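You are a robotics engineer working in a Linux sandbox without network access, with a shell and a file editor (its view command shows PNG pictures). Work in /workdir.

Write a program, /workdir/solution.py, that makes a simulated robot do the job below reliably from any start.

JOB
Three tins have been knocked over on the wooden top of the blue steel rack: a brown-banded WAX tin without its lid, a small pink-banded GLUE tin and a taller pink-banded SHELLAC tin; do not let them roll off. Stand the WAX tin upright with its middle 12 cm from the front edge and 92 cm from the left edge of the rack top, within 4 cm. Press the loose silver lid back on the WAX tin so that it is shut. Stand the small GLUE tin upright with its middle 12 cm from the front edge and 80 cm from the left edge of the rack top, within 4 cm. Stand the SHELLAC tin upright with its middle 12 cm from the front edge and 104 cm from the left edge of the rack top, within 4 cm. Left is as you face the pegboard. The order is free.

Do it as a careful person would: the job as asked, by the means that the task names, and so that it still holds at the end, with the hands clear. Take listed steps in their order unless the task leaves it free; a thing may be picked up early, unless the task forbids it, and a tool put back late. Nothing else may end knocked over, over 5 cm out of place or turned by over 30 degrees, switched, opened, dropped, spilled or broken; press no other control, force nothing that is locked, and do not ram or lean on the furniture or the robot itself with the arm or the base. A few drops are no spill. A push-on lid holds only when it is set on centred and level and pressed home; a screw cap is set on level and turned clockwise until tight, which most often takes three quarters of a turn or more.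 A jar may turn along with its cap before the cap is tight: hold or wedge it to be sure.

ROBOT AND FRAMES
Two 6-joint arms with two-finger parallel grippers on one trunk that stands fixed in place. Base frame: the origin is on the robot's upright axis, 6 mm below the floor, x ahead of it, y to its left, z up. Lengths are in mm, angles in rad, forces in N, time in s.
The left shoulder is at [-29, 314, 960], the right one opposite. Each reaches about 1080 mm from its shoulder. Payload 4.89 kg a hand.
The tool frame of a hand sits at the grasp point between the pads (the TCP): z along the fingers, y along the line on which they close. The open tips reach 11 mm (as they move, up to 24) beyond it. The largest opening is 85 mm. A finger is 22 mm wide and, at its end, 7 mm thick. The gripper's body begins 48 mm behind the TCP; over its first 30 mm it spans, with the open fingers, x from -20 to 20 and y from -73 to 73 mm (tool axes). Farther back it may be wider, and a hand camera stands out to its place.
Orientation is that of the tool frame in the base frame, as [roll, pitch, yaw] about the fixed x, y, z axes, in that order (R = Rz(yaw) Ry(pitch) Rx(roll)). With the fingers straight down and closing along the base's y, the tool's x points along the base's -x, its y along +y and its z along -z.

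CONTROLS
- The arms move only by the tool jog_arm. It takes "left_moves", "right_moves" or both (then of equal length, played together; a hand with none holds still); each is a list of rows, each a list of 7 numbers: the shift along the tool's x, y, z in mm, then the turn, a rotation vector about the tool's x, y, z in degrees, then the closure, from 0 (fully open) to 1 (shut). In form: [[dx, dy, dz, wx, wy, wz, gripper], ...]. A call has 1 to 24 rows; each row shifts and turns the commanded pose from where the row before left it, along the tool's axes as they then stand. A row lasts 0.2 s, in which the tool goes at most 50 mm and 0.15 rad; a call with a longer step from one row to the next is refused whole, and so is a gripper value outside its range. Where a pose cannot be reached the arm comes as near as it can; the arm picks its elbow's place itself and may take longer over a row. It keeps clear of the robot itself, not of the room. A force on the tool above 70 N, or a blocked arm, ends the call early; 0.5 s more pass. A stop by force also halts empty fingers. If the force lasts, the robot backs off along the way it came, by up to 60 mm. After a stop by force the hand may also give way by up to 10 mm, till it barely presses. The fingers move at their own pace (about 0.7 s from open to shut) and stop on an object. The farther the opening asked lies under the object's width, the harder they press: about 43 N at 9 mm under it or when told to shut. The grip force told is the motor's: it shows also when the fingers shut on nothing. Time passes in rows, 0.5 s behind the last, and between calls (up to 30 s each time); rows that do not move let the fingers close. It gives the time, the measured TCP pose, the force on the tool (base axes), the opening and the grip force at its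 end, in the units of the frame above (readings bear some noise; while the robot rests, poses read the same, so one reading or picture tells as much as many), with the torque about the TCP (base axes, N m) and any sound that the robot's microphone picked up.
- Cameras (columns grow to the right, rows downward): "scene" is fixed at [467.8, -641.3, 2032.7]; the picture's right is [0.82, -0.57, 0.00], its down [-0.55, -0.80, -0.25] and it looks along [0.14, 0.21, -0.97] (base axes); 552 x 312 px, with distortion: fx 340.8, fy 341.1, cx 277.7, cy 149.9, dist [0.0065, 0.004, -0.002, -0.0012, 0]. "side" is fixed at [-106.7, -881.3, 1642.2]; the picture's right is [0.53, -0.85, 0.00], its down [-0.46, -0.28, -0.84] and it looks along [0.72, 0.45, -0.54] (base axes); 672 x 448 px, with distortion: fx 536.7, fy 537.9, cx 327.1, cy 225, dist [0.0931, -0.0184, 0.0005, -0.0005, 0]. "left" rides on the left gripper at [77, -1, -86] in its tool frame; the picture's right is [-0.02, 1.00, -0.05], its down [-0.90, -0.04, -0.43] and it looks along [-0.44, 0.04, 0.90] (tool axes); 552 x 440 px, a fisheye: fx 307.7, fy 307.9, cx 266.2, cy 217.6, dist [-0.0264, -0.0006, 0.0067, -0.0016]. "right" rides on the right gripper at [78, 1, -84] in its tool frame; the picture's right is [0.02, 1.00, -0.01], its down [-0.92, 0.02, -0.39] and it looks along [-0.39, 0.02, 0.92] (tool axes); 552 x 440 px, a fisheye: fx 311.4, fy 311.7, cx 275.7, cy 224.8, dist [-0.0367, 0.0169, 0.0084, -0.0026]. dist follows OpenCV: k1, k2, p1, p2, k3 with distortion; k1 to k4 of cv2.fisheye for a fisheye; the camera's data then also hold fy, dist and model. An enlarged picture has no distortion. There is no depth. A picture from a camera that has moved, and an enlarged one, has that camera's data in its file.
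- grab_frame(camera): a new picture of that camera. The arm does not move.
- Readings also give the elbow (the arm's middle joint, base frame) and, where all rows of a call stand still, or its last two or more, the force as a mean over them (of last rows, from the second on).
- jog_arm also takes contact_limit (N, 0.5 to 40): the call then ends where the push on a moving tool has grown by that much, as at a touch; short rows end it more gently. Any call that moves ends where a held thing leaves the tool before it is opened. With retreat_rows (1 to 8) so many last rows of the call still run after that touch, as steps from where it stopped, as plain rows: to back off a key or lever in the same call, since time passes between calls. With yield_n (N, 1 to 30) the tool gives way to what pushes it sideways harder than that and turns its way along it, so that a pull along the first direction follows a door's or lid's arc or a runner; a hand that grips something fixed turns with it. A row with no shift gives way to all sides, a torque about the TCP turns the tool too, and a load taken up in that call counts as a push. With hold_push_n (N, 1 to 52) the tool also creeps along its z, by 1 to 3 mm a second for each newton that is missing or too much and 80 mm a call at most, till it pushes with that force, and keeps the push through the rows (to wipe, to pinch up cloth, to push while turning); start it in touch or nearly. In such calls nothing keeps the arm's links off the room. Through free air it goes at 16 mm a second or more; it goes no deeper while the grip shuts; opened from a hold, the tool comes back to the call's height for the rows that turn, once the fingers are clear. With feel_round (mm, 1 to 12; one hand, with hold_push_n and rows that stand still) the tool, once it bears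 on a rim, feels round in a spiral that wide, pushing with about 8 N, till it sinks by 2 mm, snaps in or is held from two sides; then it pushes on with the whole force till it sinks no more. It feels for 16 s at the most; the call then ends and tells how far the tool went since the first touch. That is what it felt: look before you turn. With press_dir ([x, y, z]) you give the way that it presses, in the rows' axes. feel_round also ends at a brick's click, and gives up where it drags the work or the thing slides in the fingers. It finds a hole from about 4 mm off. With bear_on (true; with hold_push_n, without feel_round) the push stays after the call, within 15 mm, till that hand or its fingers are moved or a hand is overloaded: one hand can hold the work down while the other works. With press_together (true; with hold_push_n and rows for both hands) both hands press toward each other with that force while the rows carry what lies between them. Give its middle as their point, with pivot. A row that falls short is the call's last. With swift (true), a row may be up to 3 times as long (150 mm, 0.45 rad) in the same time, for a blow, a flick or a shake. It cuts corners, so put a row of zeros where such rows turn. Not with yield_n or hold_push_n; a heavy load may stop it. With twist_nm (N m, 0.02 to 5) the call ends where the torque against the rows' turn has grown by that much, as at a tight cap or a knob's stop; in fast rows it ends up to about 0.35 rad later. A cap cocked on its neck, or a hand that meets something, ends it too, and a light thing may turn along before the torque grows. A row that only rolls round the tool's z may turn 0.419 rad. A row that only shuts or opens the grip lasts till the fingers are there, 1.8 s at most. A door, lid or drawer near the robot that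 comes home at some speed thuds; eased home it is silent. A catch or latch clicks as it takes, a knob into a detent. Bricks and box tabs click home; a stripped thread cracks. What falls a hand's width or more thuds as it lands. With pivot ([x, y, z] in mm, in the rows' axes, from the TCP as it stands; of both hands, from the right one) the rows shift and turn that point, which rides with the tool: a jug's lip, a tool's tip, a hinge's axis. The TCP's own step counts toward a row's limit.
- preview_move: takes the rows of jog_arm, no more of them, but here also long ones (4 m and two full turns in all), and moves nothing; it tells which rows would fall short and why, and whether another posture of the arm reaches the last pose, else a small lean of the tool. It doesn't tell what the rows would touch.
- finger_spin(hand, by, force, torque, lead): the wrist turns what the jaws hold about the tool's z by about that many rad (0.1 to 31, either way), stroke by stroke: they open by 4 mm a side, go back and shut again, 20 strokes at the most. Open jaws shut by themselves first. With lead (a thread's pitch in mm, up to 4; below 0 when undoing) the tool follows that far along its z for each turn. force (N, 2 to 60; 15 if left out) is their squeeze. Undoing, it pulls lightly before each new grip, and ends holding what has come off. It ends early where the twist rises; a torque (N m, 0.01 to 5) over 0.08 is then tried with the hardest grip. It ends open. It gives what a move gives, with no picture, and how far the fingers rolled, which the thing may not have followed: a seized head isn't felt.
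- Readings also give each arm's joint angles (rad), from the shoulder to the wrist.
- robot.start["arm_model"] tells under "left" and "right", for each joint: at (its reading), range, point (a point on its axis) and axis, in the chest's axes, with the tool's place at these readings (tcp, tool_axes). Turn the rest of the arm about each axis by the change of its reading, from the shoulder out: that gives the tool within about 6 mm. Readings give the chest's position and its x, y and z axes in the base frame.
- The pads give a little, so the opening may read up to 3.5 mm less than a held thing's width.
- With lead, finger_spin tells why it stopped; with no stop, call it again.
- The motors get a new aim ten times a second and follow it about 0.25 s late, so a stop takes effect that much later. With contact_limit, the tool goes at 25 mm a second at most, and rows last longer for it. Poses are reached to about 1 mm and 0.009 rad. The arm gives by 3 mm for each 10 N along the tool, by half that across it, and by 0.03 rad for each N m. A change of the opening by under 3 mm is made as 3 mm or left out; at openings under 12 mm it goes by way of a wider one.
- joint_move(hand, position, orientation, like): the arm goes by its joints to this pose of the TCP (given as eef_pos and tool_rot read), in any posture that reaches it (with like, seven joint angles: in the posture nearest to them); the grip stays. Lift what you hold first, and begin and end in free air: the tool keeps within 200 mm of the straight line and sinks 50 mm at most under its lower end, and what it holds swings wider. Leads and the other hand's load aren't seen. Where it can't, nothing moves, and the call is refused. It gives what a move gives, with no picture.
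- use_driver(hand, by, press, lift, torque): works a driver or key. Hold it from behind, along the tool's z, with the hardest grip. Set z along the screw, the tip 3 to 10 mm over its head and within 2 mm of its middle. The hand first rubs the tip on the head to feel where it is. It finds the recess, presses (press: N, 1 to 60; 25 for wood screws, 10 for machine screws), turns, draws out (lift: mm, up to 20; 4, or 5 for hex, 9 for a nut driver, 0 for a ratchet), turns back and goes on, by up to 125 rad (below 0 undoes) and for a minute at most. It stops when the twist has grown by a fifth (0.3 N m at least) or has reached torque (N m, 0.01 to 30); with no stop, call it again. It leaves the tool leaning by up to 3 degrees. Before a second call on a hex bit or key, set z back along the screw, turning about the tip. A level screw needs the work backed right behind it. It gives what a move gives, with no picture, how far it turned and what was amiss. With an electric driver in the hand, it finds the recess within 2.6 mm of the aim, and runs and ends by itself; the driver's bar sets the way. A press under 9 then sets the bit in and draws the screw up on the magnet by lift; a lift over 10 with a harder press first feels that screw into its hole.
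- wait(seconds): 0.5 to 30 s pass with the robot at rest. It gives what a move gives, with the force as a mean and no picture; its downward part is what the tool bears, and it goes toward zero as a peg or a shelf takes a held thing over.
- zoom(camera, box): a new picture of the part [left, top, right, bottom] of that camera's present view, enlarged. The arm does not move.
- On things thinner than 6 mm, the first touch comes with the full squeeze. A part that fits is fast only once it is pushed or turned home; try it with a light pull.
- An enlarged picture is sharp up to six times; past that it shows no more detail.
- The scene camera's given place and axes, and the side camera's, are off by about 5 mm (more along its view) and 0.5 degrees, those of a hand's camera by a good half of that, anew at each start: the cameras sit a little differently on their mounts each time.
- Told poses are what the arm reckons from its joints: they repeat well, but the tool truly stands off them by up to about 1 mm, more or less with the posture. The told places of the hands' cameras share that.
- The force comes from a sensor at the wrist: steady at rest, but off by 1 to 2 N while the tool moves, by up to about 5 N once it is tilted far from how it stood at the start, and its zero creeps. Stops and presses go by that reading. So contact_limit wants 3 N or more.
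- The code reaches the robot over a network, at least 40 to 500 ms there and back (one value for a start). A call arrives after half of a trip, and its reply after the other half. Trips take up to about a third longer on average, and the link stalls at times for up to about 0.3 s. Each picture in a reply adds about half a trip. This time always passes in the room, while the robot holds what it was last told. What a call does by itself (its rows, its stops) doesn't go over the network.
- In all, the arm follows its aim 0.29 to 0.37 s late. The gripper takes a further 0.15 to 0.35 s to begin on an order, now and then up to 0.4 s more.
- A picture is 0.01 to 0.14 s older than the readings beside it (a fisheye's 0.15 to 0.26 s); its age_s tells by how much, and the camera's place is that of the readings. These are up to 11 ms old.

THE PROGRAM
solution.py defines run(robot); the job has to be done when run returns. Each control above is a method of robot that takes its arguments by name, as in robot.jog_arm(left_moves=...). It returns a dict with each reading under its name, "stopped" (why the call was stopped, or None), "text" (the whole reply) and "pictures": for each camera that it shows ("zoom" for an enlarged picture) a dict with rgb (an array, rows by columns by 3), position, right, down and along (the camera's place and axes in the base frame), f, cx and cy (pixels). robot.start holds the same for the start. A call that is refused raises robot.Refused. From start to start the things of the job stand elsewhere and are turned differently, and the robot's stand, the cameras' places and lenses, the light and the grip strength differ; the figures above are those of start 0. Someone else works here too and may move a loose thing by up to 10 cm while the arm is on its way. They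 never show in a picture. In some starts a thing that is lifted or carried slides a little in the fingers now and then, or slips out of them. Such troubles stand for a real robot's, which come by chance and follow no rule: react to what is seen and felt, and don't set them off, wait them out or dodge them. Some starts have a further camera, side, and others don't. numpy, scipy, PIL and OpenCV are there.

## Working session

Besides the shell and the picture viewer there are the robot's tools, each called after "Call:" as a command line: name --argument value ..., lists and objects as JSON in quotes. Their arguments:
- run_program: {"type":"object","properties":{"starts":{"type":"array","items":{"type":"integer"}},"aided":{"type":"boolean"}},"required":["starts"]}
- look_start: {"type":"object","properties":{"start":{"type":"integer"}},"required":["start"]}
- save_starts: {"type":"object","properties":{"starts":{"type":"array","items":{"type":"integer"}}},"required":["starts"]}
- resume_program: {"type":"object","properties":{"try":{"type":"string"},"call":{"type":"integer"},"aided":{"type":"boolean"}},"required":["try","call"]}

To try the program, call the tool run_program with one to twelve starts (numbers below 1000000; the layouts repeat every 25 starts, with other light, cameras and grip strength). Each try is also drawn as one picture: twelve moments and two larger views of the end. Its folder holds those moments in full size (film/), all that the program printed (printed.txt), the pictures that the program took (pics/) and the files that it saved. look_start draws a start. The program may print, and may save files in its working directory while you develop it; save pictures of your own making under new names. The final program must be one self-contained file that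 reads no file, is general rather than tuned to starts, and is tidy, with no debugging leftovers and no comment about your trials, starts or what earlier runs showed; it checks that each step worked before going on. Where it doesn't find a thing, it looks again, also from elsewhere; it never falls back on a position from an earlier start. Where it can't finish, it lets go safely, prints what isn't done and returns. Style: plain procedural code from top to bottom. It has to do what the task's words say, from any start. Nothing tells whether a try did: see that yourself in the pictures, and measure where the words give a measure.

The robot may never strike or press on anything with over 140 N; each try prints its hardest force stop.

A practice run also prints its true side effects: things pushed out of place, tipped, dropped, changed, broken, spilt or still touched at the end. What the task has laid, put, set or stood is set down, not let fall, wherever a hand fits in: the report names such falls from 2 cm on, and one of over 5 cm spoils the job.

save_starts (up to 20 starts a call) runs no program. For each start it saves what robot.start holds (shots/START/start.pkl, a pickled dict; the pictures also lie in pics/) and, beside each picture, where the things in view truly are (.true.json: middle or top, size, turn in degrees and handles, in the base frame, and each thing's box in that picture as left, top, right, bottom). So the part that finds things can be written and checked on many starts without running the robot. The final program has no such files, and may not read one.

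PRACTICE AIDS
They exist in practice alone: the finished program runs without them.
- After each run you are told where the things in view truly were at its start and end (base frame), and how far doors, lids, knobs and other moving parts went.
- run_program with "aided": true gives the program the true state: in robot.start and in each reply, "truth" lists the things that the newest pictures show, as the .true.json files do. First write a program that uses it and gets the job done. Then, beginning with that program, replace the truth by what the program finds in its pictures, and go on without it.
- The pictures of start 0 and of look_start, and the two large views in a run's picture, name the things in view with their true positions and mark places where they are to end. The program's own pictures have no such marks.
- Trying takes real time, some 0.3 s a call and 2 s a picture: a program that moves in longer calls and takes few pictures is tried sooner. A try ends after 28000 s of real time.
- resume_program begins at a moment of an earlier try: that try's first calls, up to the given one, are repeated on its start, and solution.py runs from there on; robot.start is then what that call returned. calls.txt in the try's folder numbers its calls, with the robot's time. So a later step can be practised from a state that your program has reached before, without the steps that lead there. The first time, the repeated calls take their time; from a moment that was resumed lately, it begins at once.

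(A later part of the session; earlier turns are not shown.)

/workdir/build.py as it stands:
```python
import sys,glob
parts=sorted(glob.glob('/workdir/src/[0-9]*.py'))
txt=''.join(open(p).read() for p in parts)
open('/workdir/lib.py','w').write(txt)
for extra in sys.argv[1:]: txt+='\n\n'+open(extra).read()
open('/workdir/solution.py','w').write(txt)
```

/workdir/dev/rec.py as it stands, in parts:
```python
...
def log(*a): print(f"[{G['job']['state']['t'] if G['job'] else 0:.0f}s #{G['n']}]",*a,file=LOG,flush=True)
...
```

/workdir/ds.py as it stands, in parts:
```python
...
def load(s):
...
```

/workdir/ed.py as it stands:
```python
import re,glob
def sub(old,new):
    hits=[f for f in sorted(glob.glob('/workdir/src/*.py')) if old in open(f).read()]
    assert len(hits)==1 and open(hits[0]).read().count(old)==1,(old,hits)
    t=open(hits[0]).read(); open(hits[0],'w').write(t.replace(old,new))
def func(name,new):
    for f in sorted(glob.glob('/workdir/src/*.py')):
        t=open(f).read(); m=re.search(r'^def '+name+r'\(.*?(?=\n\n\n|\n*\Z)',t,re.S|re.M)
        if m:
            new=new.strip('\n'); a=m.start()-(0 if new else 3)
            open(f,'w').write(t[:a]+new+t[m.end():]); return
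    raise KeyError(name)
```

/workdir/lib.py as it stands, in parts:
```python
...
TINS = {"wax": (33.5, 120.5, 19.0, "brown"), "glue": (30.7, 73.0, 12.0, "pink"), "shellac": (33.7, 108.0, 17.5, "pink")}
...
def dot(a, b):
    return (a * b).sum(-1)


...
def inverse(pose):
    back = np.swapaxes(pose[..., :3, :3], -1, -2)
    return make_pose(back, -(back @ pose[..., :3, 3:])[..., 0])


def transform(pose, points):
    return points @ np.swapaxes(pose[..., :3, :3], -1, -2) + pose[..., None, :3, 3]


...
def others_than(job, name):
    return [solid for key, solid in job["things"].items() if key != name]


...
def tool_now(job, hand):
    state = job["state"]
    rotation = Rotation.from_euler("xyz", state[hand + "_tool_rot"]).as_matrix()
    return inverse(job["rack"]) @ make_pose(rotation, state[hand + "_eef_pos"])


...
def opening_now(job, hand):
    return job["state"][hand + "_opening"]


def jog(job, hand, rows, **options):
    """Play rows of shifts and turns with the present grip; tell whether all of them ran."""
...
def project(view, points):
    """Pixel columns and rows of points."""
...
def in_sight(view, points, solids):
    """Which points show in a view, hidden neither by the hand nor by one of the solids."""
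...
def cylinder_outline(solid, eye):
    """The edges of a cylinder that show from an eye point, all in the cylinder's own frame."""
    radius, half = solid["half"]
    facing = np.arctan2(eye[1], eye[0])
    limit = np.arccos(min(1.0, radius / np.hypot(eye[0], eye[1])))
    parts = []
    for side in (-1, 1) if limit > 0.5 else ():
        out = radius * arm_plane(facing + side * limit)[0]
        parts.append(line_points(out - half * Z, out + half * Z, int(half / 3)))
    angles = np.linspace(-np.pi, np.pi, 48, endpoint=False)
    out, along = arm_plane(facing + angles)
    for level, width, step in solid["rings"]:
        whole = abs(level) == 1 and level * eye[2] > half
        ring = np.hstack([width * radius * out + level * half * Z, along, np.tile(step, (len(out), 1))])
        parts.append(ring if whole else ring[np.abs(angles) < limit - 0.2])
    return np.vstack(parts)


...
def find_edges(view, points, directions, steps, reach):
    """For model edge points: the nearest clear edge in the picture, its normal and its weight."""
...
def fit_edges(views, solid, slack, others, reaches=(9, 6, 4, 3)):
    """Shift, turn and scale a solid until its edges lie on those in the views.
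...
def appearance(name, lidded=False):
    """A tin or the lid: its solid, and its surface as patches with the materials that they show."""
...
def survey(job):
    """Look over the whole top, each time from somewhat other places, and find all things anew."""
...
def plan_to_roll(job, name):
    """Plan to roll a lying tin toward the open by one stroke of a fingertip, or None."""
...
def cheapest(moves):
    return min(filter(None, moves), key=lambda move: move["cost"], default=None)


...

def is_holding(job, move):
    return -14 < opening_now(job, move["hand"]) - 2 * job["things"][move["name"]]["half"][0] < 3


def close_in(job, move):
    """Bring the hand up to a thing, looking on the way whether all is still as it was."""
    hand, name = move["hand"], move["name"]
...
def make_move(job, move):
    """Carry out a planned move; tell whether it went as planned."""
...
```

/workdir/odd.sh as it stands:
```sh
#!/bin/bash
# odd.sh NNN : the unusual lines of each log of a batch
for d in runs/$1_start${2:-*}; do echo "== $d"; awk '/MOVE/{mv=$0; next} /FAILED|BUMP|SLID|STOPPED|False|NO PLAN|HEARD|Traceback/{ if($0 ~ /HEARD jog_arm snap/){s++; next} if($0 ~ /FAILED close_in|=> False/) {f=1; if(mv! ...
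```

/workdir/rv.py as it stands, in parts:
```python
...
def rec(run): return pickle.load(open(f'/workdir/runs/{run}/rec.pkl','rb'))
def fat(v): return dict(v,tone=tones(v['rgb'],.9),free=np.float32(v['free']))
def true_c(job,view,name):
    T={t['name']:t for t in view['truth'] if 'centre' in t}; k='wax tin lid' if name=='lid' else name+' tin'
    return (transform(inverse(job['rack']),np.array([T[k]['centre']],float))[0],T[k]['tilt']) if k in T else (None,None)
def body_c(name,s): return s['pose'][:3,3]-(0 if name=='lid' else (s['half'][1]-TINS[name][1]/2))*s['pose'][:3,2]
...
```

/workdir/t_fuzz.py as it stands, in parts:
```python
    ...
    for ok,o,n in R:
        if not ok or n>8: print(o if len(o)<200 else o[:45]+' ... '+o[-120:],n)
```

Call:
run_program --starts '[213,212,303,304,305,306,307,308,309,310,311,312]' --aided true

```text
start 213: the program ran to its end; ended at 424 s after 183 calls; force stops 0; side effects: none; picture: runs/024_start213/film.png
truly, at the start (base frame, mm): wax tin middle [696.0, -377.0, 845.0], turned -2.0 degrees; steel rack top top [712.0, -496.0, 812.0], turned -92.0 degrees; glue tin middle [610.0, -326.0, 841.0], turned -1.0 degrees; shellac tin middle [645.0, -902.0, 845.0], turned -20.0 degrees
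truly, at the end (base frame, mm): wax tin middle [648.0, -571.0, 872.0], turned -37.0 degrees; steel rack top top [712.0, -496.0, 812.0], turned -92.0 degrees; glue tin middle [654.0, -450.0, 848.0], turned -17.0 degrees; shellac tin middle [643.0, -691.0, 865.0], turned -59.0 degrees
wR sR! gR sR lR surveys 3

start 212: the program ran to its end; ended at 461 s after 199 calls; force stops 0; side effects: none; picture: runs/024_start212/film.png
truly, at the start (base frame, mm): wax tin middle [711.0, -341.0, 955.0], turned -88.0 degrees; steel rack top top [674.0, -564.0, 809.0], turned -96.0 degrees; glue tin middle [619.0, -345.0, 931.0], turned 90.0 degrees; shellac tin middle [643.0, -834.0, 841.0], turned 180.0 degrees; oil tin middle [799.0, -470.0, 1316.0], turned -117.0 degrees; glue tin lid middle [619.0, -345.0, 974.0], turned 90.0 degrees; oil tin lid middle [799.0, -470.0, 1369.0], turned -117.0 degrees; webbing roll middle [771.0, -654.0, 1297.0], turned 54.0 degrees; chalk paint tin lid middle [782.0, -599.0, 1135.0], turned -42.0 degrees; chalk paint tin lid middle [801.0, -494.0, 1135.0], turned -119.0 degrees; chalk paint tin lid middle [812.0, -385.0, 1135.0], turned -49.0 degrees; chalk paint tin middle [782.0, -599.0, 1072.0], turned -42.0 degrees; chalk paint tin middle [801.0, -494.0, 1072.0], turned -119.0 degrees; chalk paint tin middle [812.0, -385.0, 1072.0], turned -49.0 degrees
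truly, at the end (base frame, mm): wax tin middle [607.0, -632.0, 869.0], turned -116.0 degrees; steel rack top top [674.0, -564.0, 809.0], turned -96.0 degrees; glue tin middle [618.0, -512.0, 845.0], turned 19.0 degrees; shellac tin middle [596.0, -751.0, 863.0], turned -126.0 degrees
sR wR gR! gR lR surveys 3

start 303: the program ran to its end; ended at 332 s after 152 calls; force stops 0; side effects: none; picture: runs/024_start303/film.png
truly, at the start (base frame, mm): wax tin middle [620.0, 349.0, 971.0], turned -44.0 degrees; steel rack top top [791.0, 201.0, 819.0], turned -46.0 degrees; glue tin middle [555.0, 296.0, 947.0], turned 140.0 degrees; shellac tin middle [1053.0, -174.0, 873.0], turned -46.0 degrees; chalk paint tin lid middle [583.0, 573.0, 1145.0], turned -52.0 degrees; chalk paint tin lid middle [678.0, 490.0, 1145.0], turned -30.0 degrees; chalk paint tin middle [583.0, 573.0, 1082.0], turned -52.0 degrees; glue tin lid middle [555.0, 296.0, 990.0], turned 140.0 degrees; chalk paint tin middle [678.0, 490.0, 1082.0], turned -30.0 degrees; chalk paint tin lid middle [749.0, 418.0, 1145.0], turned 27.0 degrees; oil tin middle [800.0, 357.0, 1326.0], turned -67.0 degrees; chalk paint tin middle [749.0, 418.0, 1082.0], turned 27.0 degrees; oil tin lid middle [800.0, 357.0, 1379.0], turned -67.0 degrees; narrow paint brush middle [476.0, 764.0, 1309.0], turned -46.0 degrees; chalk paint tin lid middle [815.0, 336.0, 1145.0], turned -71.0 degrees; wicks box middle [529.0, 374.0, 865.0], turned -44.0 degrees
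truly, at the end (base frame, mm): wax tin middle [804.0, 101.0, 879.0], turned -78.0 degrees; steel rack top top [791.0, 201.0, 819.0], turned -46.0 degrees; glue tin middle [720.0, 187.0, 855.0], turned 123.0 degrees; shellac tin middle [885.0, 14.0, 873.0], turned -41.0 degrees; chalk paint tin lid middle [583.0, 573.0, 1145.0], turned -52.0 degrees; chalk paint tin lid middle [678.0, 490.0, 1145.0], turned -30.0 degrees; chalk paint tin middle [583.0, 573.0, 1082.0], turned -52.0 degrees; chalk paint tin middle [678.0, 490.0, 1082.0], turned -30.0 degrees; chalk paint tin lid middle [749.0, 418.0, 1145.0], turned 27.0 degrees
sR wR gR lR surveys 2

start 304: the program ran to its end; ended at 295 s after 144 calls; force stops 0; side effects: none; picture: runs/024_start304/film.png
truly, at the start (base frame, mm): wax tin middle [687.0, 344.0, 866.0], turned -43.0 degrees; steel rack top top [837.0, 228.0, 805.0], turned -43.0 degrees; glue tin middle [629.0, 282.0, 842.0], turned -43.0 degrees; shellac tin middle [996.0, -14.0, 859.0], turned -43.0 degrees; chalk paint tin lid middle [611.0, 595.0, 1132.0], turned 14.0 degrees; chalk paint tin lid middle [704.0, 514.0, 1132.0], turned -16.0 degrees; chalk paint tin middle [611.0, 595.0, 1069.0], turned 14.0 degrees; chalk paint tin middle [704.0, 514.0, 1069.0], turned -16.0 degrees; chalk paint tin lid middle [770.0, 437.0, 1132.0], turned 33.0 degrees; narrow paint brush middle [486.0, 770.0, 1296.0], turned -43.0 degrees; chalk paint tin middle [770.0, 437.0, 1069.0], turned 33.0 degrees; oil tin middle [824.0, 392.0, 1313.0], turned -118.0 degrees; oil tin lid middle [824.0, 392.0, 1365.0], turned -118.0 degrees; medium paint brush middle [427.0, 823.0, 1294.0], turned -43.0 degrees; chalk paint tin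 lid middle [856.0, 372.0, 1132.0], turned -49.0 degrees; wicks box middle [577.0, 433.0, 848.0], turned -33.0 degrees
truly, at the end (base frame, mm): wax tin middle [850.0, 137.0, 866.0], turned -58.0 degrees; steel rack top top [837.0, 228.0, 805.0], turned -43.0 degrees; glue tin middle [760.0, 214.0, 842.0], turned -87.0 degrees; shellac tin middle [938.0, 53.0, 859.0], turned -36.0 degrees; chalk paint tin lid middle [611.0, 595.0, 1132.0], turned 14.0 degrees; chalk paint tin lid middle [704.0, 514.0, 1132.0], turned -16.0 degrees; chalk paint tin middle [611.0, 595.0, 1069.0], turned 14.0 degrees
sR wR gR lR surveys 2

start 305: the program ran to its end; ended at 315 s after 145 calls; force stops 0; side effects: none; picture: runs/024_start305/film.png
truly, at the start (base frame, mm): wax tin middle [708.0, 357.0, 958.0], turned -49.0 degrees; steel rack top top [845.0, 234.0, 806.0], turned -43.0 degrees; glue tin middle [640.0, 294.0, 935.0], turned -66.0 degrees; shellac tin middle [1024.0, -28.0, 860.0], turned -43.0 degrees; chalk paint tin lid middle [632.0, 589.0, 1132.0], turned 47.0 degrees; chalk paint tin lid middle [700.0, 518.0, 1132.0], turned -56.0 degrees; chalk paint tin middle [632.0, 589.0, 1069.0], turned 47.0 degrees; chalk paint tin middle [700.0, 518.0, 1069.0], turned -56.0 degrees; glue tin lid middle [640.0, 294.0, 977.0], turned -66.0 degrees; chalk paint tin lid middle [781.0, 440.0, 1132.0], turned -8.0 degrees; narrow paint brush middle [496.0, 777.0, 1296.0], turned -43.0 degrees; chalk paint tin middle [781.0, 440.0, 1069.0], turned -8.0 degrees; oil tin middle [844.0, 390.0, 1313.0], turned -64.0 degrees; oil tin lid middle [844.0, 390.0, 1366.0], turned -64.0 degrees
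truly, at the end (base frame, mm): wax tin middle [856.0, 139.0, 866.0], turned -68.0 degrees; steel rack top top [845.0, 234.0, 806.0], turned -43.0 degrees; glue tin middle [770.0, 222.0, 842.0], turned -64.0 degrees; shellac tin middle [944.0, 57.0, 860.0], turned 16.0 degrees; chalk paint tin lid middle [632.0, 589.0, 1132.0], turned 47.0 degrees; chalk paint tin lid middle [700.0, 518.0, 1132.0], turned -56.0 degrees; chalk paint tin middle [632.0, 589.0, 1069.0], turned 47.0 degrees
truly, parts that move: white pail bail turns from 0 (shut) to 236 (open) degrees: -0 at the start, -0 to -0 on the way, -0 at the end
wL gL sL lL surveys 2

start 306: the program ran to its end; ended at 308 s after 146 calls; force stops 0; side effects: none; picture: runs/024_start306/film.png
truly, at the start (base frame, mm): wax tin middle [704.0, -295.0, 969.0], turned -89.0 degrees; steel rack top top [700.0, -479.0, 815.0], turned -91.0 degrees; glue tin middle [623.0, -309.0, 946.0], turned 24.0 degrees; shellac tin middle [703.0, -822.0, 869.0], turned -91.0 degrees; glue tin lid middle [623.0, -309.0, 989.0], turned 24.0 degrees; chalk paint tin lid middle [819.0, -66.0, 1142.0], turned -65.0 degrees; chalk paint tin middle [819.0, -66.0, 1079.0], turned -65.0 degrees
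truly, at the end (base frame, mm): wax tin middle [640.0, -551.0, 876.0], turned -114.0 degrees; steel rack top top [700.0, -479.0, 815.0], turned -91.0 degrees; glue tin middle [642.0, -431.0, 852.0], turned 5.0 degrees; shellac tin middle [638.0, -672.0, 869.0], turned -39.0 degrees
sR wR gR lR surveys 2

start 307: the program ran to its end; ended at 338 s after 144 calls; force stops 0; side effects: none; picture: runs/024_start307/film.png
truly, at the start (base frame, mm): wax tin middle [719.0, -128.0, 963.0], turned -88.0 degrees; steel rack top top [757.0, -322.0, 817.0], turned -83.0 degrees; glue tin middle [634.0, -141.0, 940.0], turned -144.0 degrees; shellac tin middle [744.0, -833.0, 871.0], turned -83.0 degrees; glue tin lid middle [634.0, -141.0, 982.0], turned -144.0 degrees; webbing roll middle [869.0, -390.0, 1303.0], turned 119.0 degrees; chalk paint tin lid middle [913.0, -581.0, 1143.0], turned -91.0 degrees; grey tool bag middle [909.0, -638.0, 1359.0]; chalk paint tin middle [904.0, -493.0, 1080.0], turned -2.0 degrees; chalk paint tin middle [913.0, -581.0, 1080.0], turned -91.0 degrees; chalk paint tin lid middle [872.0, -330.0, 1143.0], turned -58.0 degrees; chalk paint tin lid middle [919.0, -667.0, 1143.0], turned -75.0 degrees
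truly, at the end (base frame, mm): wax tin middle [705.0, -405.0, 877.0], turned -121.0 degrees; steel rack top top [757.0, -322.0, 817.0], turned -83.0 degrees; glue tin middle [691.0, -287.0, 853.0], turned -164.0 degrees; shellac tin middle [720.0, -525.0, 871.0], turned -61.0 degrees
sR wR gR lR surveys 2

start 308: the program ran to its end; ended at 341 s after 153 calls; force stops 0; side effects: none; picture: runs/024_start308/film.png
truly, at the start (base frame, mm): wax tin middle [710.0, 250.0, 953.0], turned -51.0 degrees; steel rack top top [842.0, 114.0, 808.0], turned -51.0 degrees; glue tin middle [644.0, 196.0, 930.0], turned -51.0 degrees; shellac tin middle [1035.0, -235.0, 862.0], turned -51.0 degrees; glue tin lid middle [644.0, 196.0, 972.0], turned -51.0 degrees; chalk paint tin lid middle [756.0, 419.0, 1134.0], turned -58.0 degrees; chalk paint tin lid middle [823.0, 330.0, 1134.0], turned 15.0 degrees; chalk paint tin lid middle [682.0, 514.0, 1134.0], turned -19.0 degrees; chalk paint tin middle [756.0, 419.0, 1071.0], turned -58.0 degrees; chalk paint tin middle [823.0, 330.0, 1071.0], turned 15.0 degrees; chalk paint tin middle [682.0, 514.0, 1071.0], turned -19.0 degrees; oil tin middle [872.0, 280.0, 1315.0], turned -100.0 degrees; chalk paint tin lid middle [890.0, 251.0, 1134.0], turned -59.0 degrees; oil tin lid middle [872.0, 280.0, 1368.0], turned -100.0 degrees; wicks box middle [669.0, 277.0, 850.0], turned -61.0 degrees; chalk paint tin middle [890.0, 251.0, 1071.0], turned -59.0 degrees
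truly, at the end (base frame, mm): wax tin middle [841.0, 17.0, 868.0], turned -95.0 degrees; steel rack top top [842.0, 114.0, 808.0], turned -51.0 degrees; glue tin middle [766.0, 111.0, 844.0], turned -66.0 degrees; shellac tin middle [917.0, -76.0, 862.0], turned -27.0 degrees; chalk paint tin lid middle [682.0, 514.0, 1134.0], turned -19.0 degrees; narrow paint brush middle [573.0, 701.0, 1298.0], turned -51.0 degrees; chalk paint tin middle [682.0, 514.0, 1071.0], turned -19.0 degrees; chalk paint tin lid middle [756.0, 419.0, 1134.0], turned -58.0 degrees
truly, parts that move: white pail bail turns from 0 (shut) to 236 (open) degrees: -0 at the start, -0 to -0 on the way, -0 at the end
sR wR gR lR surveys 2

start 309: the program ran to its end; ended at 483 s after 220 calls; force stops 0; side effects: none; picture: runs/024_start309/film.png
truly, at the start (base frame, mm): wax tin middle [713.0, 243.0, 966.0], turned -37.0 degrees; steel rack top top [841.0, 57.0, 820.0], turned -52.0 degrees; glue tin middle [667.0, 174.0, 942.0], turned -35.0 degrees; shellac tin middle [1070.0, -350.0, 874.0], turned -52.0 degrees; glue tin lid middle [667.0, 174.0, 985.0], turned -35.0 degrees
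truly, at the end (base frame, mm): wax tin middle [842.0, -40.0, 880.0], turned -45.0 degrees; steel rack top top [841.0, 57.0, 820.0], turned -52.0 degrees; glue tin middle [769.0, 54.0, 857.0], turned -82.0 degrees; shellac tin middle [914.0, -136.0, 874.0], turned -29.0 degrees; chalk paint tin lid middle [686.0, 451.0, 1146.0], turned 40.0 degrees; narrow paint brush middle [582.0, 649.0, 1311.0], turned -52.0 degrees; chalk paint tin middle [686.0, 451.0, 1084.0], turned 40.0 degrees; medium paint brush middle [533.0, 711.0, 1309.0], turned -52.0 degrees; chalk paint tin lid middle [761.0, 367.0, 1146.0], turned 9.0 degrees
gR! sR wR lR gR gR surveys 3

start 310: the program ran to its end; ended at 328 s after 145 calls; force stops 0; side effects: none; picture: runs/024_start310/film.png
truly, at the start (base frame, mm): wax tin middle [647.0, 358.0, 964.0], turned -47.0 degrees; steel rack top top [797.0, 222.0, 817.0], turned -45.0 degrees; glue tin middle [592.0, 308.0, 941.0], turned 175.0 degrees; shellac tin middle [1054.0, -135.0, 871.0], turned -45.0 degrees; chalk paint tin lid middle [580.0, 596.0, 1144.0], turned -44.0 degrees; chalk paint tin lid middle [678.0, 515.0, 1144.0], turned -35.0 degrees; glue tin lid middle [592.0, 308.0, 983.0], turned 175.0 degrees; chalk paint tin middle [580.0, 596.0, 1081.0], turned -44.0 degrees; chalk paint tin middle [678.0, 515.0, 1081.0], turned -35.0 degrees; chalk paint tin lid middle [756.0, 438.0, 1144.0], turned 26.0 degrees; chalk paint tin middle [756.0, 438.0, 1081.0], turned 26.0 degrees; oil tin middle [803.0, 378.0, 1325.0], turned -66.0 degrees; wicks box middle [558.0, 388.0, 861.0], turned -47.0 degrees; oil tin lid middle [803.0, 378.0, 1378.0], turned -66.0 degrees; narrow paint brush middle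 [471.0, 780.0, 1308.0], turned -45.0 degrees; chalk paint tin lid middle [834.0, 365.0, 1144.0], turned -33.0 degrees
truly, at the end (base frame, mm): wax tin middle [804.0, 128.0, 878.0], turned -71.0 degrees; steel rack top top [797.0, 222.0, 817.0], turned -45.0 degrees; glue tin middle [719.0, 211.0, 854.0], turned 162.0 degrees; shellac tin middle [890.0, 43.0, 871.0], turned -28.0 degrees; chalk paint tin lid middle [580.0, 596.0, 1144.0], turned -44.0 degrees; chalk paint tin lid middle [678.0, 515.0, 1144.0], turned -35.0 degrees; chalk paint tin middle [580.0, 596.0, 1081.0], turned -44.0 degrees; chalk paint tin middle [678.0, 515.0, 1081.0], turned -35.0 degrees; chalk paint tin lid middle [756.0, 438.0, 1144.0], turned 26.0 degrees
sR wR gR lR surveys 2

start 311: the program ran to its end; ended at 400 s after 182 calls; force stops 0; side effects: none; picture: runs/024_start311/film.png
truly, at the start (base frame, mm): wax tin middle [711.0, 266.0, 961.0], turned -50.0 degrees; steel rack top top [844.0, 131.0, 813.0], turned -50.0 degrees; glue tin middle [646.0, 211.0, 938.0], turned -50.0 degrees; shellac tin middle [1029.0, -291.0, 847.0], turned -113.0 degrees; glue tin lid middle [646.0, 211.0, 980.0], turned -50.0 degrees; chalk paint tin lid middle [745.0, 437.0, 1139.0], turned 31.0 degrees; chalk paint tin lid middle [679.0, 507.0, 1139.0], turned 32.0 degrees; chalk paint tin middle [745.0, 437.0, 1077.0], turned 31.0 degrees; chalk paint tin middle [679.0, 507.0, 1077.0], turned 32.0 degrees; chalk paint tin middle [806.0, 349.0, 1077.0], turned -6.0 degrees; wicks box middle [608.0, 301.0, 857.0], turned -44.0 degrees
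truly, at the end (base frame, mm): wax tin middle [846.0, 36.0, 873.0], turned -111.0 degrees; steel rack top top [844.0, 131.0, 813.0], turned -50.0 degrees; glue tin middle [768.0, 128.0, 850.0], turned -57.0 degrees; shellac tin middle [924.0, -55.0, 867.0], turned 126.0 degrees; chalk paint tin lid middle [679.0, 507.0, 1139.0], turned 32.0 degrees; chalk paint tin middle [679.0, 507.0, 1077.0], turned 32.0 degrees; chalk paint tin lid middle [745.0, 437.0, 1139.0], turned 31.0 degrees; narrow paint brush middle [566.0, 714.0, 1304.0], turned -50.0 degrees
truly, parts that move: white pail bail turns from 0 (shut) to 236 (open) degrees: -0 at the start, -0 to -0 on the way, -0 at the end
wL! sR wR gR lR surveys 3

start 312: the program ran to its end; ended at 372 s after 147 calls; force stops 0; side effects: none; picture: runs/024_start312/film.png
truly, at the start (base frame, mm): wax tin middle [711.0, -341.0, 955.0], turned -88.0 degrees; steel rack top top [674.0, -564.0, 809.0], turned -96.0 degrees; glue tin middle [619.0, -345.0, 931.0], turned 90.0 degrees; shellac tin middle [643.0, -834.0, 841.0], turned 180.0 degrees; webbing roll middle [771.0, -654.0, 1297.0], turned 54.0 degrees; chalk paint tin lid middle [782.0, -599.0, 1135.0], turned -42.0 degrees; oil tin middle [799.0, -470.0, 1316.0], turned -117.0 degrees; glue tin lid middle [619.0, -345.0, 974.0], turned 90.0 degrees; chalk paint tin lid middle [767.0, -758.0, 1135.0], turned -76.0 degrees; chalk paint tin middle [782.0, -599.0, 1072.0], turned -42.0 degrees; oil tin lid middle [799.0, -470.0, 1369.0], turned -117.0 degrees; chalk paint tin lid middle [801.0, -494.0, 1135.0], turned -119.0 degrees
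truly, at the end (base frame, mm): wax tin middle [605.0, -630.0, 869.0], turned -123.0 degrees; steel rack top top [674.0, -564.0, 809.0], turned -96.0 degrees; glue tin middle [619.0, -511.0, 845.0], turned 72.0 degrees; shellac tin middle [595.0, -751.0, 863.0], turned -122.0 degrees
sR wR gR lR surveys 2
```

```bash
cd /workdir && ./odd.sh 024 | grep -v "^snaps 1"; grep -h SURVEY runs/024_start309/log.txt runs/024_start311/log.txt | cut -c1-150
```

```text
== runs/024_start212
[27s #15] MOVE shellac right cost 106 lean 60 z11 85.0 [1111 175 34]L-176 -> [1040 120 62]
[86s #35] BUMP 4 stopped in row 4 ( 11 [-0.4, -2.0, -2.4] [-0.3, -2.4, 2.7] 67.2
[88s #36] in hand shellac True 0.95 x1123 [ 3.7 -0.5 -17.9] 6.9° err [-0. 0.5 0.6] tilt 16.9/17 [1073 135 73] SLID
[118s #50] MOVE wax right cost 172 lean 30 z32 85.0 [621 195 148] -> [920 120 60]
[162s #69] in hand wax False 0.71 x811 [0. 0. 0.] 0.0° err [1.2 0.5 0.4] tilt 0.7/0 [822 141 100] 
[194s #77] MOVE glue right cost 103 lean 45 z9 85.0 [634 103 130] -> [800 120 42]
[233s #97] in hand glue True 0.94 x876 [ 1.4 0.1 -42.4] 2.0° err [ 1.4 0.6 -0. ] tilt 1.3/1 [751 116 46] SLID
[233s #97] FAILED carry
[276s #116] SURVEY glue[752 116 44]0.86 wax[921 119 63]0.92 shel[1042 119 66]0.85 lid[856 48 10]0.99 c c c cart[544 128 42]0.91 rack 0.91
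== runs/024_start213
[107s #43] MOVE shellac right cost 114 lean 75 z3 85.0 [1245 131 35]L163 -> [1040 120 62]
[150s #61] STOPPED stopped in row 7 (right hand): the held thing left the tool; the commanded pose is now the measured one 0.0
[150s #61] BUMP 4 stopped in row 7 ( 15 [-1.2, -1.3, -3.9] [-1.1, -0.1, 3.7] 0.0
[153s #61] FAILED carry
[154s #63] STOPPED stopped in row 4 (right hand): the held thing left the tool; the commanded pose is now the measured one 0.0
[189s #80] SURVEY shel[1142 142 35]L1670.92 wax[923 119 63]0.87 glue[686 70 30]L20.90 lid[854 48 10]0.94 c c c cart[549 119 42]0.86 rack 0.92
== runs/024_start303
== runs/024_start304
== runs/024_start305
== runs/024_start306
== runs/024_start307
== runs/024_start308
[104s #43] MOVE wax right cost 113 lean 30 z32 85.0 [656 164 148] -> [920 120 60]
[152s #63] BUMP 4 stopped in row 4 ( 20 [-1.7, -0.7, -5.4] [-0.8, -0.4, -0.2] 67.0
[154s #64] in hand wax True 0.89 x811 [ 5.1 -0.6 -29.2] 0.4° err [-0.6 1.3 -1.1] tilt 0.4/0 [840 146 61] SLID
== runs/024_start309
[24s #15] MOVE glue right cost 88 lean 45 z9 85.0 [645 114 131] -> [800 120 42]
[81s #32] STOPPED stopped in row 14 (right hand): the held thing left the tool; the commanded pose is now the measured one 50.0
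[81s #32] BUMP 4 stopped in row 14 14 [-0.8, -0.1, -3.5] [-0.2, -0.2, -0.6] 50.0
[85s #33] in hand glue False 0.66 x876 [0. 0. 0.] 0.0° err [-10.2 -74.8 98.9] tilt 0.2/90 [709 116 136] 
[85s #33] FAILED carry
[98s #34] FAILED carry
[128s #51] SURVEY wax[619 193 148]0.91 glue[722 196 33]L890.92 shel[1307 108 65]0.81 lid[852 47 12]0.93 c c c cart[551 128 43]0.89 rack 0.95
== runs/024_start310
== runs/024_start311
[26s #15] MOVE wax left cost 104 lean 30 z32 85.0 [657 165 146] -> [920 120 60]
[82s #32] BUMP 4 stopped in row 17 20 [-1.3, 1.3, -3.8] [-1.1, 0.4, 0.9] 65.1
[86s #33] in hand wax False 0.53 x811 [0. 0. 0.] 0.0° err [-6. 7. 76.2] tilt 0.9/0 [734 164 134] 
[86s #33] FAILED carry
[107s #39] confirm wax False 0.40 moved [0. 0. 0.] err [-6.7 6.3 54.7] tilt 0.0/0
[131s #53] SURVEY shel[1281 44 31]L-1540.87 glue[657 80 127]0.88 wax[740 158 57]0.87 lid[854 50 3]0.95 c c c cart[563 109 41]0.84 rack 0.93
== runs/024_start312
[114s #42] MOVE wax right cost 165 lean 30 z32 85.0 [620 193 148] -> [920 120 60]
[152s #58] in hand wax True 0.83 x811 [-3.5 0.1 6.3] 5.4° err [ 1.3 -3.2 3.7] tilt 5.1/0 [636 179 168] SLID
[24s #15] SURVEY shel[1307  109   63]0.83 glue[645 114 131]0.86 wax[619 193 149]0.88 lid[851  48  10]0.91 c c c cart[549 128  43]0.86 rack 0.95
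[128s #51] SURVEY wax[619 193 148]0.91 glue[722 196  33]L890.92 shel[1307  108   65]0.81 lid[852  47  12]0.93 c c c cart[551 128  43]0.89 rack 0.95
[465s #219] SURVEY shel[1040  117   65]0.86 wax[920 120  73]0.88 glue[801 121  46]0.86 c c c cart[550 128  43]0.92 rack 0.95
[26s #15] SURVEY shel[1280   44   33]L-1540.87 glue[657  79 128]0.86 wax[657 165 146]0.90 lid[855  48   5]0.92 c c c cart[565 108  42]0.88 rack 0.93
[131s #53] SURVEY shel[1281   44   31]L-1540.87 glue[657  80 127]0.88 wax[740 158  57]0.87 lid[854  50   3]0.95 c c c cart[563 109  41]0.84 rack 0.93
[382s #181] SURVEY wax[921 120  68]0.86 shel[1041  121   61]0.82 glue[801 120  40]0.84 c c c cart[564 109  42]0.84 rack 0.93
```

```bash
cd /workdir && export OMP_NUM_THREADS=1 OPENBLAS_NUM_THREADS=1 && cat > q.py <<'E'
from rv import *
import collections
R=collections.defaultdict(list); M=collections.defaultdict(list)
for r in sorted(glob.glob('runs/02[24]*/rec.pkl')):
    for c in pickle.load(open(r,'rb'))['inhand']:
        job,m=c['job'],c['move']; n=m['name']
        if n=='lid': continue
        t,tilt=true_c(job,c['view'],n)
        if t is None: continue
        T=tool_now(job,m['hand']); s=dict(appearance(n)[0],pose=inverse(m['hold']))
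        if np.linalg.norm(body_c(n,dict(s,pose=T@s['pose']))-t)>4: continue
        v=dict(fat(c['view']),pose=job['mount'][m['hand']])
        oc=[dict(o,pose=inverse(T)@o['pose']) for o in others_than(job,n)]
        s=fit_edges([v],s,[10,2,10,0,.2,0,0,0],oc,(2,2,1.5,1.5)); M[n].append(s['match'])
        eye=transform(inverse(s['pose']),v['pose'][None,:3,3])[0]
        for k,ring in enumerate(s['rings']):
            e=cylinder_outline(dict(s,rings=[ring]),eye); e=e[np.abs(e[:,5])<.5]
            P=transform(s['pose'],e[:,:3]); ok=in_sight(v,P,oc)
            if ok.sum()<6: continue
            e,P=e[ok],P[ok]
            f,a,w=find_edges(v,P,e[:,3:6]@s['pose'][:3,:3].T,e[:,6:],4)
            g=dot(project(v,P+s['pose'][:3,2])-project(v,P),a); d=dot(f-project(v,P),a)/g; k2=(w>.5)&(np.abs(g)>1)
            if k2.sum()>4: R[n,k].append((np.median(d[k2]),w.mean()))
for k in sorted(R): a=np.array(R[k]); print(k,len(a),np.percentile(a[:,0],[10,50,90]),f'w {a[:,1].mean():.2f}')
for n in M: print(n,np.round(np.percentile(M[n],[0,5,25,50]),2).tolist())
E
python q.py; python - <<'E'
import json,glob,collections
S=collections.defaultdict(set)
for f in glob.glob('/workdir/shots/*/pics/*.true.json'):
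    d=json.load(open(f)); d=d if isinstance(d,list) else d.get('things',d)
    for t in d:
        if t['name'] in('wax tin','glue tin','shellac tin','wax tin lid'): S[t['name']].add(tuple(t['size']))
print(dict(S))
E
```

```text
('glue', 0) 81 [-0.   0.2  0.4] w 0.98
('glue', 1) 8 [-0.2 -0.2 -0.1] w 1.00
('glue', 2) 81 [-0.7 -0.4 -0.2] w 1.00
('glue', 3) 77 [0.1 0.2 0.2] w 0.99
('glue', 4) 77 [-0.   0.   0.3] w 0.91
('shellac', 0) 64 [-0.2 -0.   0.2] w 0.97
('shellac', 1) 22 [-0.5 -0.1 -0. ] w 0.98
('shellac', 2) 64 [-0.4 -0.2 -0. ] w 1.00
('shellac', 3) 64 [0.1 0.2 0.2] w 0.99
('shellac', 4) 21 [-0.1  0.2  1.9] w 0.89
('wax', 0) 43 [-0.3 -0.1  0.1] w 0.99
('wax', 1) 74 [-0.5 -0.1  0.1] w 0.87
('wax', 2) 61 [-0.2 -0.1  0.1] w 1.00
('wax', 3) 82 [-0.4 -0.2  0.1] w 1.00
('wax', 4) 75 [0.  0.3 0.9] w 0.88
wax [0.61, 0.73, 0.8, 0.86]
glue [0.87, 0.91, 0.94, 0.95]
shellac [0.8, 0.88, 0.94, 0.97]
{'wax tin': {(67.0, 67.0, 120.0)}, 'glue tin': {(61.0, 61.0, 73.0)}, 'shellac tin': {(67.0, 67.0, 108.0)}, 'wax tin lid': {(68.0, 68.0, 19.0)}}
```

```bash
cd /workdir && export OMP_NUM_THREADS=1 OPENBLAS_NUM_THREADS=1 && python - <<'E'
from ed import *
sub('''        whole = abs(level) == 1 and level * eye[2] > half
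''','''        whole = abs(level) == 1 and level * eye[2] > half + 0.15 * np.hypot(eye[0], eye[1])
        if width < 1 and not whole:
            width, step = 1, np.zeros(3)
''')
func('is_holding','''
def is_holding(job, move):
    """Give the fingers time to close, then tell whether they stand at the thing's width."""
    jog(job, move["hand"], np.zeros((4, 6)))
    return -10 < opening_now(job, move["hand"]) - 2 * job["things"][move["name"]]["half"][0] < 3
''')
E
python build.py && python q.py | tail -3; python t_hand.py '02[0124]*' | cut -c1-110
```

```text
wax [0.61, 0.84, 0.88, 0.94]
glue [0.87, 0.91, 0.94, 0.95]
shellac [0.8, 0.88, 0.94, 0.97]
020_start202 #32 wax off 39 False err 39.4 tilt 90/90 right 0.59x35 wrong 0.67 n1123 9.5s
020_start202 #90 glue off 23 True err 8.8 tilt 12/0 right 1.00x40 wrong 1.00 n876 7.3s
020_start202 #92 glue off 16 True err 6.3 tilt 6/3 right 0.99x41 wrong 0.99 n811 6.8s
020_start209 #31 glue off 18 True err 2.3 tilt 3/8 right 1.00x90 wrong 1.00 n1045 5.9s
021_start212 #52 wax off 28 True err 1.4 tilt 34/35 right 0.85x30 wrong 1.00 n941 8.4s
021_start212 #54 wax off 22 True err 0.9 tilt 0/1 right 0.92x36 wrong 0.72 n941 8.5s
021_start213 #53 shellac off 36 True err 0.7 tilt 31/31 right 0.95x39 wrong 0.96 n1123 9.4s
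021_start213 #55 shellac off 40 True err 1.6 tilt 39/40 right 0.96x32 wrong 0.92 n941 7.9s
021_start216 #76 glue off 27 True err 1.9 tilt 3/0 right 0.94x49 wrong 0.99 n876 8.4s
021_start216 #78 glue off 12 True err 1.6 tilt 10/8 right 0.96x54 wrong 0.70 n811 7.7s
021_start217 #73 shellac off 26 True err 1.6 tilt 1/1 right 0.87x40 wrong 0.74 n941 8.7s
021_start223 #31 glue off 28 True err 8.8 tilt 6/6 right 1.00x41 wrong 1.00 n1045 8.9s
021_start223 #33 glue off 8 True err 7.7 tilt 1/10 right 1.00x1 wrong 0.00 n1 0.0s
021_start223 #54 wax off 32 True err 1.2 tilt 1/0 right 0.89x41 wrong 0.85 n941 8.7s
021_start224 #63 wax off 45 True err 4.5 tilt 60/60 right 0.88x26 wrong 0.89 n941 7.7s
022_start202 #34 wax off 20 True err 2.2 tilt 90/90 right 0.99x60 wrong 0.56 n941 8.4s
022_start202 #36 wax off 3 True err 2.6 tilt 98/98 right 1.00x1 wrong 0.00 n1 0.0s
022_start202 #67 glue off 15 True err 2.1 tilt 3/0 right 0.96x68 wrong 0.74 n876 8.4s
022_start212 #66 wax off 16 True err 1.9 tilt 2/0 right 0.84x47 wrong 0.87 n811 7.9s
022_start212 #68 wax off 15 True err 2.0 tilt 2/0 right 0.88x35 wrong 0.76 n811 7.8s
022_start212 #70 wax off 15 True err 1.3 tilt 0/0 right 0.75x28 wrong 0.73 n811 8.2s
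022_start212 #74 wax off 26 True err 2.3 tilt 1/1 right 0.88x17 wrong 1.00 n681 7.2s
022_start213 #33 wax off 24 True err 2.0 tilt 91/90 right 0.97x38 wrong 0.71 n811 8.6s
022_start213 #35 wax off 5 True err 1.3 tilt 82/81 right 0.95x38 wrong 0.72 n538 6.1s
022_start213 #37 wax off 5 True err 0.5 tilt 73/72 right 0.86x22 wrong 0.68 n369 3.8s
022_start213 #39 wax off 4 True err 3.8 tilt 64/63 right 0.84x32 wrong 0.65 n499 4.9s
022_start213 #113 shellac off 19 True err 1.5 tilt 2/0 right 1.00x62 wrong 1.00 n1123 9.3s
022_start216 #90 glue off 16 True err 2.3 tilt 2/0 right 0.93x66 wrong 0.76 n876 9.3s
022_start224 #87 shellac off 10 True err 1.5 tilt 3/0 right 1.00x36 wrong 1.00 n967 8.8s
024_start212 #36 shellac off 19 True err 0.8 tilt 17/17 right 0.95x45 wrong 0.69 n1123 11.0s
024_start212 #97 glue off 42 True err 1.7 tilt 1/1 right 0.92x45 wrong 0.75 n876 9.1s
024_start308 #64 wax off 29 True err 1.9 tilt 0/0 right 0.84x25 wrong 0.89 n811 9.0s
024_start309 #33 glue off 124 False err 124.4 tilt 0/90 right 0.00x0 wrong 0.60 n876 9.5s
024_start311 #33 wax off 77 False err 76.8 tilt 1/0 right 0.00x0 wrong 0.53 n811 9.5s
024_start312 #60 wax off 5 True err 2.2 tilt 1/0 right 0.91x1 wrong 0.00 n1 0.0s
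```

```bash
cd /workdir && export OMP_NUM_THREADS=1 OPENBLAS_NUM_THREADS=1 && python - <<'E'
from ed import *
sub('return -10 < opening_now','return -20 < opening_now')
E
python build.py; cat t_plan.py; sed -i 's/if not ok or n>8:/if not ok or n>8 or "~" in o:/' t_fuzz.py; timeout 570 python t_fuzz.py 0 30
```

```text
from ds import *
import time,sys
from multiprocessing import Pool
def load_job(s):
    d=load(s); job=pickle.load(open(f'/tmp/job{s}.pkl','rb')); M=inverse(job['rack'])@d['rack']
    M[2,3]=0
    for n in DIM: job['things'][n]=dict(appearance(n)[0],pose=M@true_pose(d,n))
    t=d['T']['wicks box']; h=np.array(t['size'])/2
    job['things']['carton']=box(M@make_pose(turn(Z,np.radians(t['ryaw'])),t['c']),-h,h,2)
    for h in HANDS: job['state']=state_of(h,job['rack']@rest_pose(job,h),job['state'])
    job.update({'failed grips':[],'failures':[],'undone':0,'set aside':[],'shut':False}); return job
def where(P): return f"({P[0,3]:.0f},{P[1,3]:.0f}"+(')' if P[2,2]>.9 else f",L{np.degrees(np.arctan2(P[1,2],P[0,2])):.0f})" if P[2,2]>-.9 else ',INV)')
def desc(job,m):
    H=m['hold']; so=surroundings(job,m['name']); g=[clearance(job,m['hand'],(m[k]@H)[None],o,so)[0][0] for k,o in zip(('start','end'),m['openings'])]
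    return f"{m['name'][0]}{m['hand'][0].upper()}{'~'*(m['openings']==(0,0))} c{m['cost']:.0f} a{np.degrees(np.arccos(-H[2,2])):.0f} z{H[2,3]:.0f} g{g[0]:.0f}"
def play(job):
    o=''
    for k in range(16):
        if not left_to_do(job): return True,o
        m=next_move(job)
        if not m: return False,o+' STUCK '+' '.join(n+where(job['things'][n]['pose']) for n in left_to_do(job))
        o+=desc(job,m)
        if free_path(job,m['hand'],backed_off(m['start']@m['hold'])) is None: o+=' NOPATH | '; job['failed grips'].append(m['start']@m['hold']); continue
        job['undone']+=m['name'] not in left_to_do(job); n=m['name']; job['set aside']=job['set aside']+[n] if 'makes_way' in m else []; job['things'][n]['pose']=m['end']
        if n=='lid' and m['end'][2,3]>30:
            job['shut']=True; del job['things']['lid']; job['things']['wax']=dict(appearance('wax',True)[0],pose=shift(9.5*Z)@job['things']['wax']['pose'])
        elif n=='lid' or np.linalg.norm(m['end'][:2,3]-GOALS[n])>1: o+='>'+where(m['end'])
        o+=' | '
    return False,o+' LOOP'
def one(s):
    t0=time.time(); return f'{s:2d} '+play(load_job(s))[1]+f'{time.time()-t0:.0f}s'
if __name__=='__main__': print('\n'.join(Pool(2).map(one,[int(a) for a in sys.argv[1:]] or STARTS,1)))
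25 of 30
0 L0 drop glue(741,240,L-117): lR c152 a0 z12 g11 | gR~ c737 a49 z8 g12>(762,229,L-117) | gR c294 a60 z-18 g5>(780,120) |  7s 3
2 L2 drop wax(802,268,L75): sR c90 a60 z3 g11 ... | wL c572 a135 z-29 g5>(950,75,L90) | wL c404 a90 z0 g8>(920,125,L-60) | wR c132 a60 z0 g11 | lL c172 a15 z15 g12 |  18s 8
3 L3 drop wax(733,210,L150): sR c63 a60 z11 g26 | wR~ c719 a101 z-14 g28>(721,189,L150) | wR c586 a90 z-40 g11>(950,75,L-60) | wR c124 a45 z40 g19 | lL c176 a15 z15 g11 |  54s 5
10 L10 drop shellac(1077,291,L-29): gR c93 a45 z9 g36 | lL c173 a15 z15 g12 |  STUCK shellac(1077,291,L-29) 7s 2
12 L12 drop wax(762,315,L1): gR c93 a45 z9 g35 |  STUCK wax(762,315,L1) lid(851,48) 6s 1
15 L15 drop shellac(1116,285,L7): wR c102 a60 z8 g19 | gR c105 a45 z9 g19 | lL c177 a15 z15 g11 |  STUCK shellac(1116,285,L7) 16s 3
22 L23 drop glue(725,299,L-18): lR c173 a15 z15 g12 |  STUCK glue(725,299,L-18) 3s 1
26 L1 drop glue(712,225,L135): lR c152 a0 z12 g11 |  STUCK glue(712,225,L135) 3s 1
```

```bash
cd /workdir && cat > dev/rolltest.py <<'E'
def work(job):
    survey(job)
    for k in range(3):
        m=cheapest([plan_to_roll(job,n) for n in TINS if n in job['things']])
        if not m: log('no roll'); break
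        T=m['start']@m['hold']; log('  tool z',T[:3,2],'x',T[:3,0])
        if not make_move(job,m): survey(job)
E
python build.py dev/rec.py dev/rolltest.py
```

```text
(no output)
```

Call:
run_program --starts '[2,12,11,18]' --aided true

```text
start 2: the program ran to its end; ended at 265 s after 111 calls; force stops 0; side effects: none; picture: runs/025_start2/film.png
truly, at the start (base frame, mm): wax tin middle [771.0, 309.0, 842.0], turned -118.0 degrees; steel rack top top [832.0, 233.0, 809.0], turned -45.0 degrees; glue tin middle [627.0, 294.0, 846.0], turned -45.0 degrees; shellac tin middle [995.0, -28.0, 863.0], turned -45.0 degrees; chalk paint tin lid middle [619.0, 596.0, 1136.0], turned -68.0 degrees; chalk paint tin lid middle [708.0, 508.0, 1136.0], turned 24.0 degrees
truly, at the end (base frame, mm): wax tin middle [796.0, 341.0, 843.0], turned -118.0 degrees; steel rack top top [832.0, 233.0, 809.0], turned -45.0 degrees; glue tin middle [627.0, 294.0, 846.0], turned -45.0 degrees; shellac tin middle [995.0, -28.0, 863.0], turned -45.0 degrees; chalk paint tin lid middle [619.0, 596.0, 1136.0], turned -68.0 degrees; chalk paint tin lid middle [708.0, 508.0, 1136.0], turned 24.0 degrees; chalk paint tin middle [619.0, 596.0, 1073.0], turned -68.0 degrees
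Not done: the GLUE tin is not on its place.
Not done: the WAX tin is not on its place.
Not done: the SHELLAC tin is not on its place.
Not done: the WAX tin is not shut.
wL~! wL~! wR~! surveys 4

start 12: the program ran to its end; ended at 80 s after 35 calls; force stops 0; side effects: none; picture: runs/025_start12/film.png
truly, at the start (base frame, mm): wax tin middle [711.0, -341.0, 955.0], turned -88.0 degrees; steel rack top top [674.0, -564.0, 809.0], turned -96.0 degrees; glue tin middle [619.0, -345.0, 931.0], turned 90.0 degrees; shellac tin middle [643.0, -834.0, 841.0], turned 180.0 degrees; glue tin lid middle [619.0, -345.0, 974.0], turned 90.0 degrees; oil tin middle [799.0, -470.0, 1316.0], turned -117.0 degrees; webbing roll middle [771.0, -654.0, 1297.0], turned 54.0 degrees; oil tin lid middle [799.0, -470.0, 1369.0], turned -117.0 degrees; chalk paint tin lid middle [782.0, -599.0, 1135.0], turned -42.0 degrees
truly, at the end (base frame, mm): wax tin middle [711.0, -341.0, 955.0], turned -88.0 degrees; steel rack top top [674.0, -564.0, 809.0], turned -96.0 degrees; glue tin middle [619.0, -345.0, 931.0], turned 90.0 degrees; shellac tin middle [627.0, -835.0, 841.0], turned 179.0 degrees; glue tin lid middle [619.0, -345.0, 974.0], turned 90.0 degrees
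Not done: the GLUE tin is not on its place.
Not done: the WAX tin is not on its place.
Not done: the SHELLAC tin is not on its place.
Not done: the WAX tin is not shut.
sR~ surveys 1

start 11: the program ran to its end; ended at 118 s after 49 calls; force stops 0; side effects: tin on the floor; tin lid on the floor; picture: runs/025_start11/film.png
truly, at the start (base frame, mm): wax tin middle [711.0, 266.0, 961.0], turned -50.0 degrees; steel rack top top [844.0, 131.0, 813.0], turned -50.0 degrees; glue tin middle [646.0, 211.0, 938.0], turned -50.0 degrees; shellac tin middle [1029.0, -291.0, 847.0], turned -113.0 degrees
truly, at the end (base frame, mm): wax tin middle [711.0, 266.0, 961.0], turned -50.0 degrees; steel rack top top [844.0, 131.0, 813.0], turned -50.0 degrees; glue tin middle [646.0, 211.0, 938.0], turned -50.0 degrees; shellac tin middle [548.0, -258.0, 31.0], turned 151.0 degrees; chalk paint tin lid middle [679.0, 507.0, 1139.0], turned 32.0 degrees; chalk paint tin middle [679.0, 507.0, 1077.0], turned 32.0 degrees; chalk paint tin lid middle [745.0, 437.0, 1139.0], turned 31.0 degrees; narrow paint brush middle [566.0, 714.0, 1304.0], turned -50.0 degrees; glue tin lid middle [646.0, 211.0, 980.0], turned -50.0 degrees
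Not done: the GLUE tin is not on its place.
Not done: the WAX tin is not on its place.
Not done: the SHELLAC tin is not on its place.
Not done: the WAX tin is not shut.
sR~! surveys 2

start 18: the program ran to its end; ended at 175 s after 74 calls; force stops 0; side effects: none; picture: runs/025_start18/film.png
truly, at the start (base frame, mm): wax tin middle [707.0, 274.0, 957.0], turned -47.0 degrees; steel rack top top [847.0, 146.0, 813.0], turned -47.0 degrees; glue tin middle [599.0, 193.0, 843.0], turned -43.0 degrees; shellac tin middle [1067.0, -117.0, 867.0], turned -47.0 degrees; chalk paint tin lid middle [721.0, 444.0, 1139.0], turned -65.0 degrees; chalk paint tin lid middle [658.0, 526.0, 1139.0], turned 4.0 degrees; chalk paint tin middle [721.0, 444.0, 1076.0], turned -65.0 degrees; chalk paint tin lid middle [804.0, 353.0, 1139.0], turned 28.0 degrees; chalk paint tin middle [658.0, 526.0, 1076.0], turned 4.0 degrees; chalk paint tin middle [804.0, 353.0, 1076.0], turned 28.0 degrees
truly, at the end (base frame, mm): wax tin middle [707.0, 274.0, 957.0], turned -47.0 degrees; steel rack top top [847.0, 146.0, 813.0], turned -47.0 degrees; glue tin middle [668.0, 131.0, 843.0], turned 137.0 degrees; shellac tin middle [1067.0, -117.0, 867.0], turned -47.0 degrees; chalk paint tin lid middle [658.0, 526.0, 1139.0], turned 4.0 degrees; chalk paint tin lid middle [721.0, 444.0, 1139.0], turned -65.0 degrees; chalk paint tin middle [658.0, 526.0, 1076.0], turned 4.0 degrees; narrow paint brush middle [540.0, 715.0, 1303.0], turned -47.0 degrees; chalk paint tin middle [721.0, 444.0, 1076.0], turned -65.0 degrees
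Not done: the GLUE tin is not on its place.
Not done: the WAX tin is not on its place.
Not done: the SHELLAC tin is not on its place.
Not done: the WAX tin is not shut.
gL~ gL~ gL~ surveys 1
```

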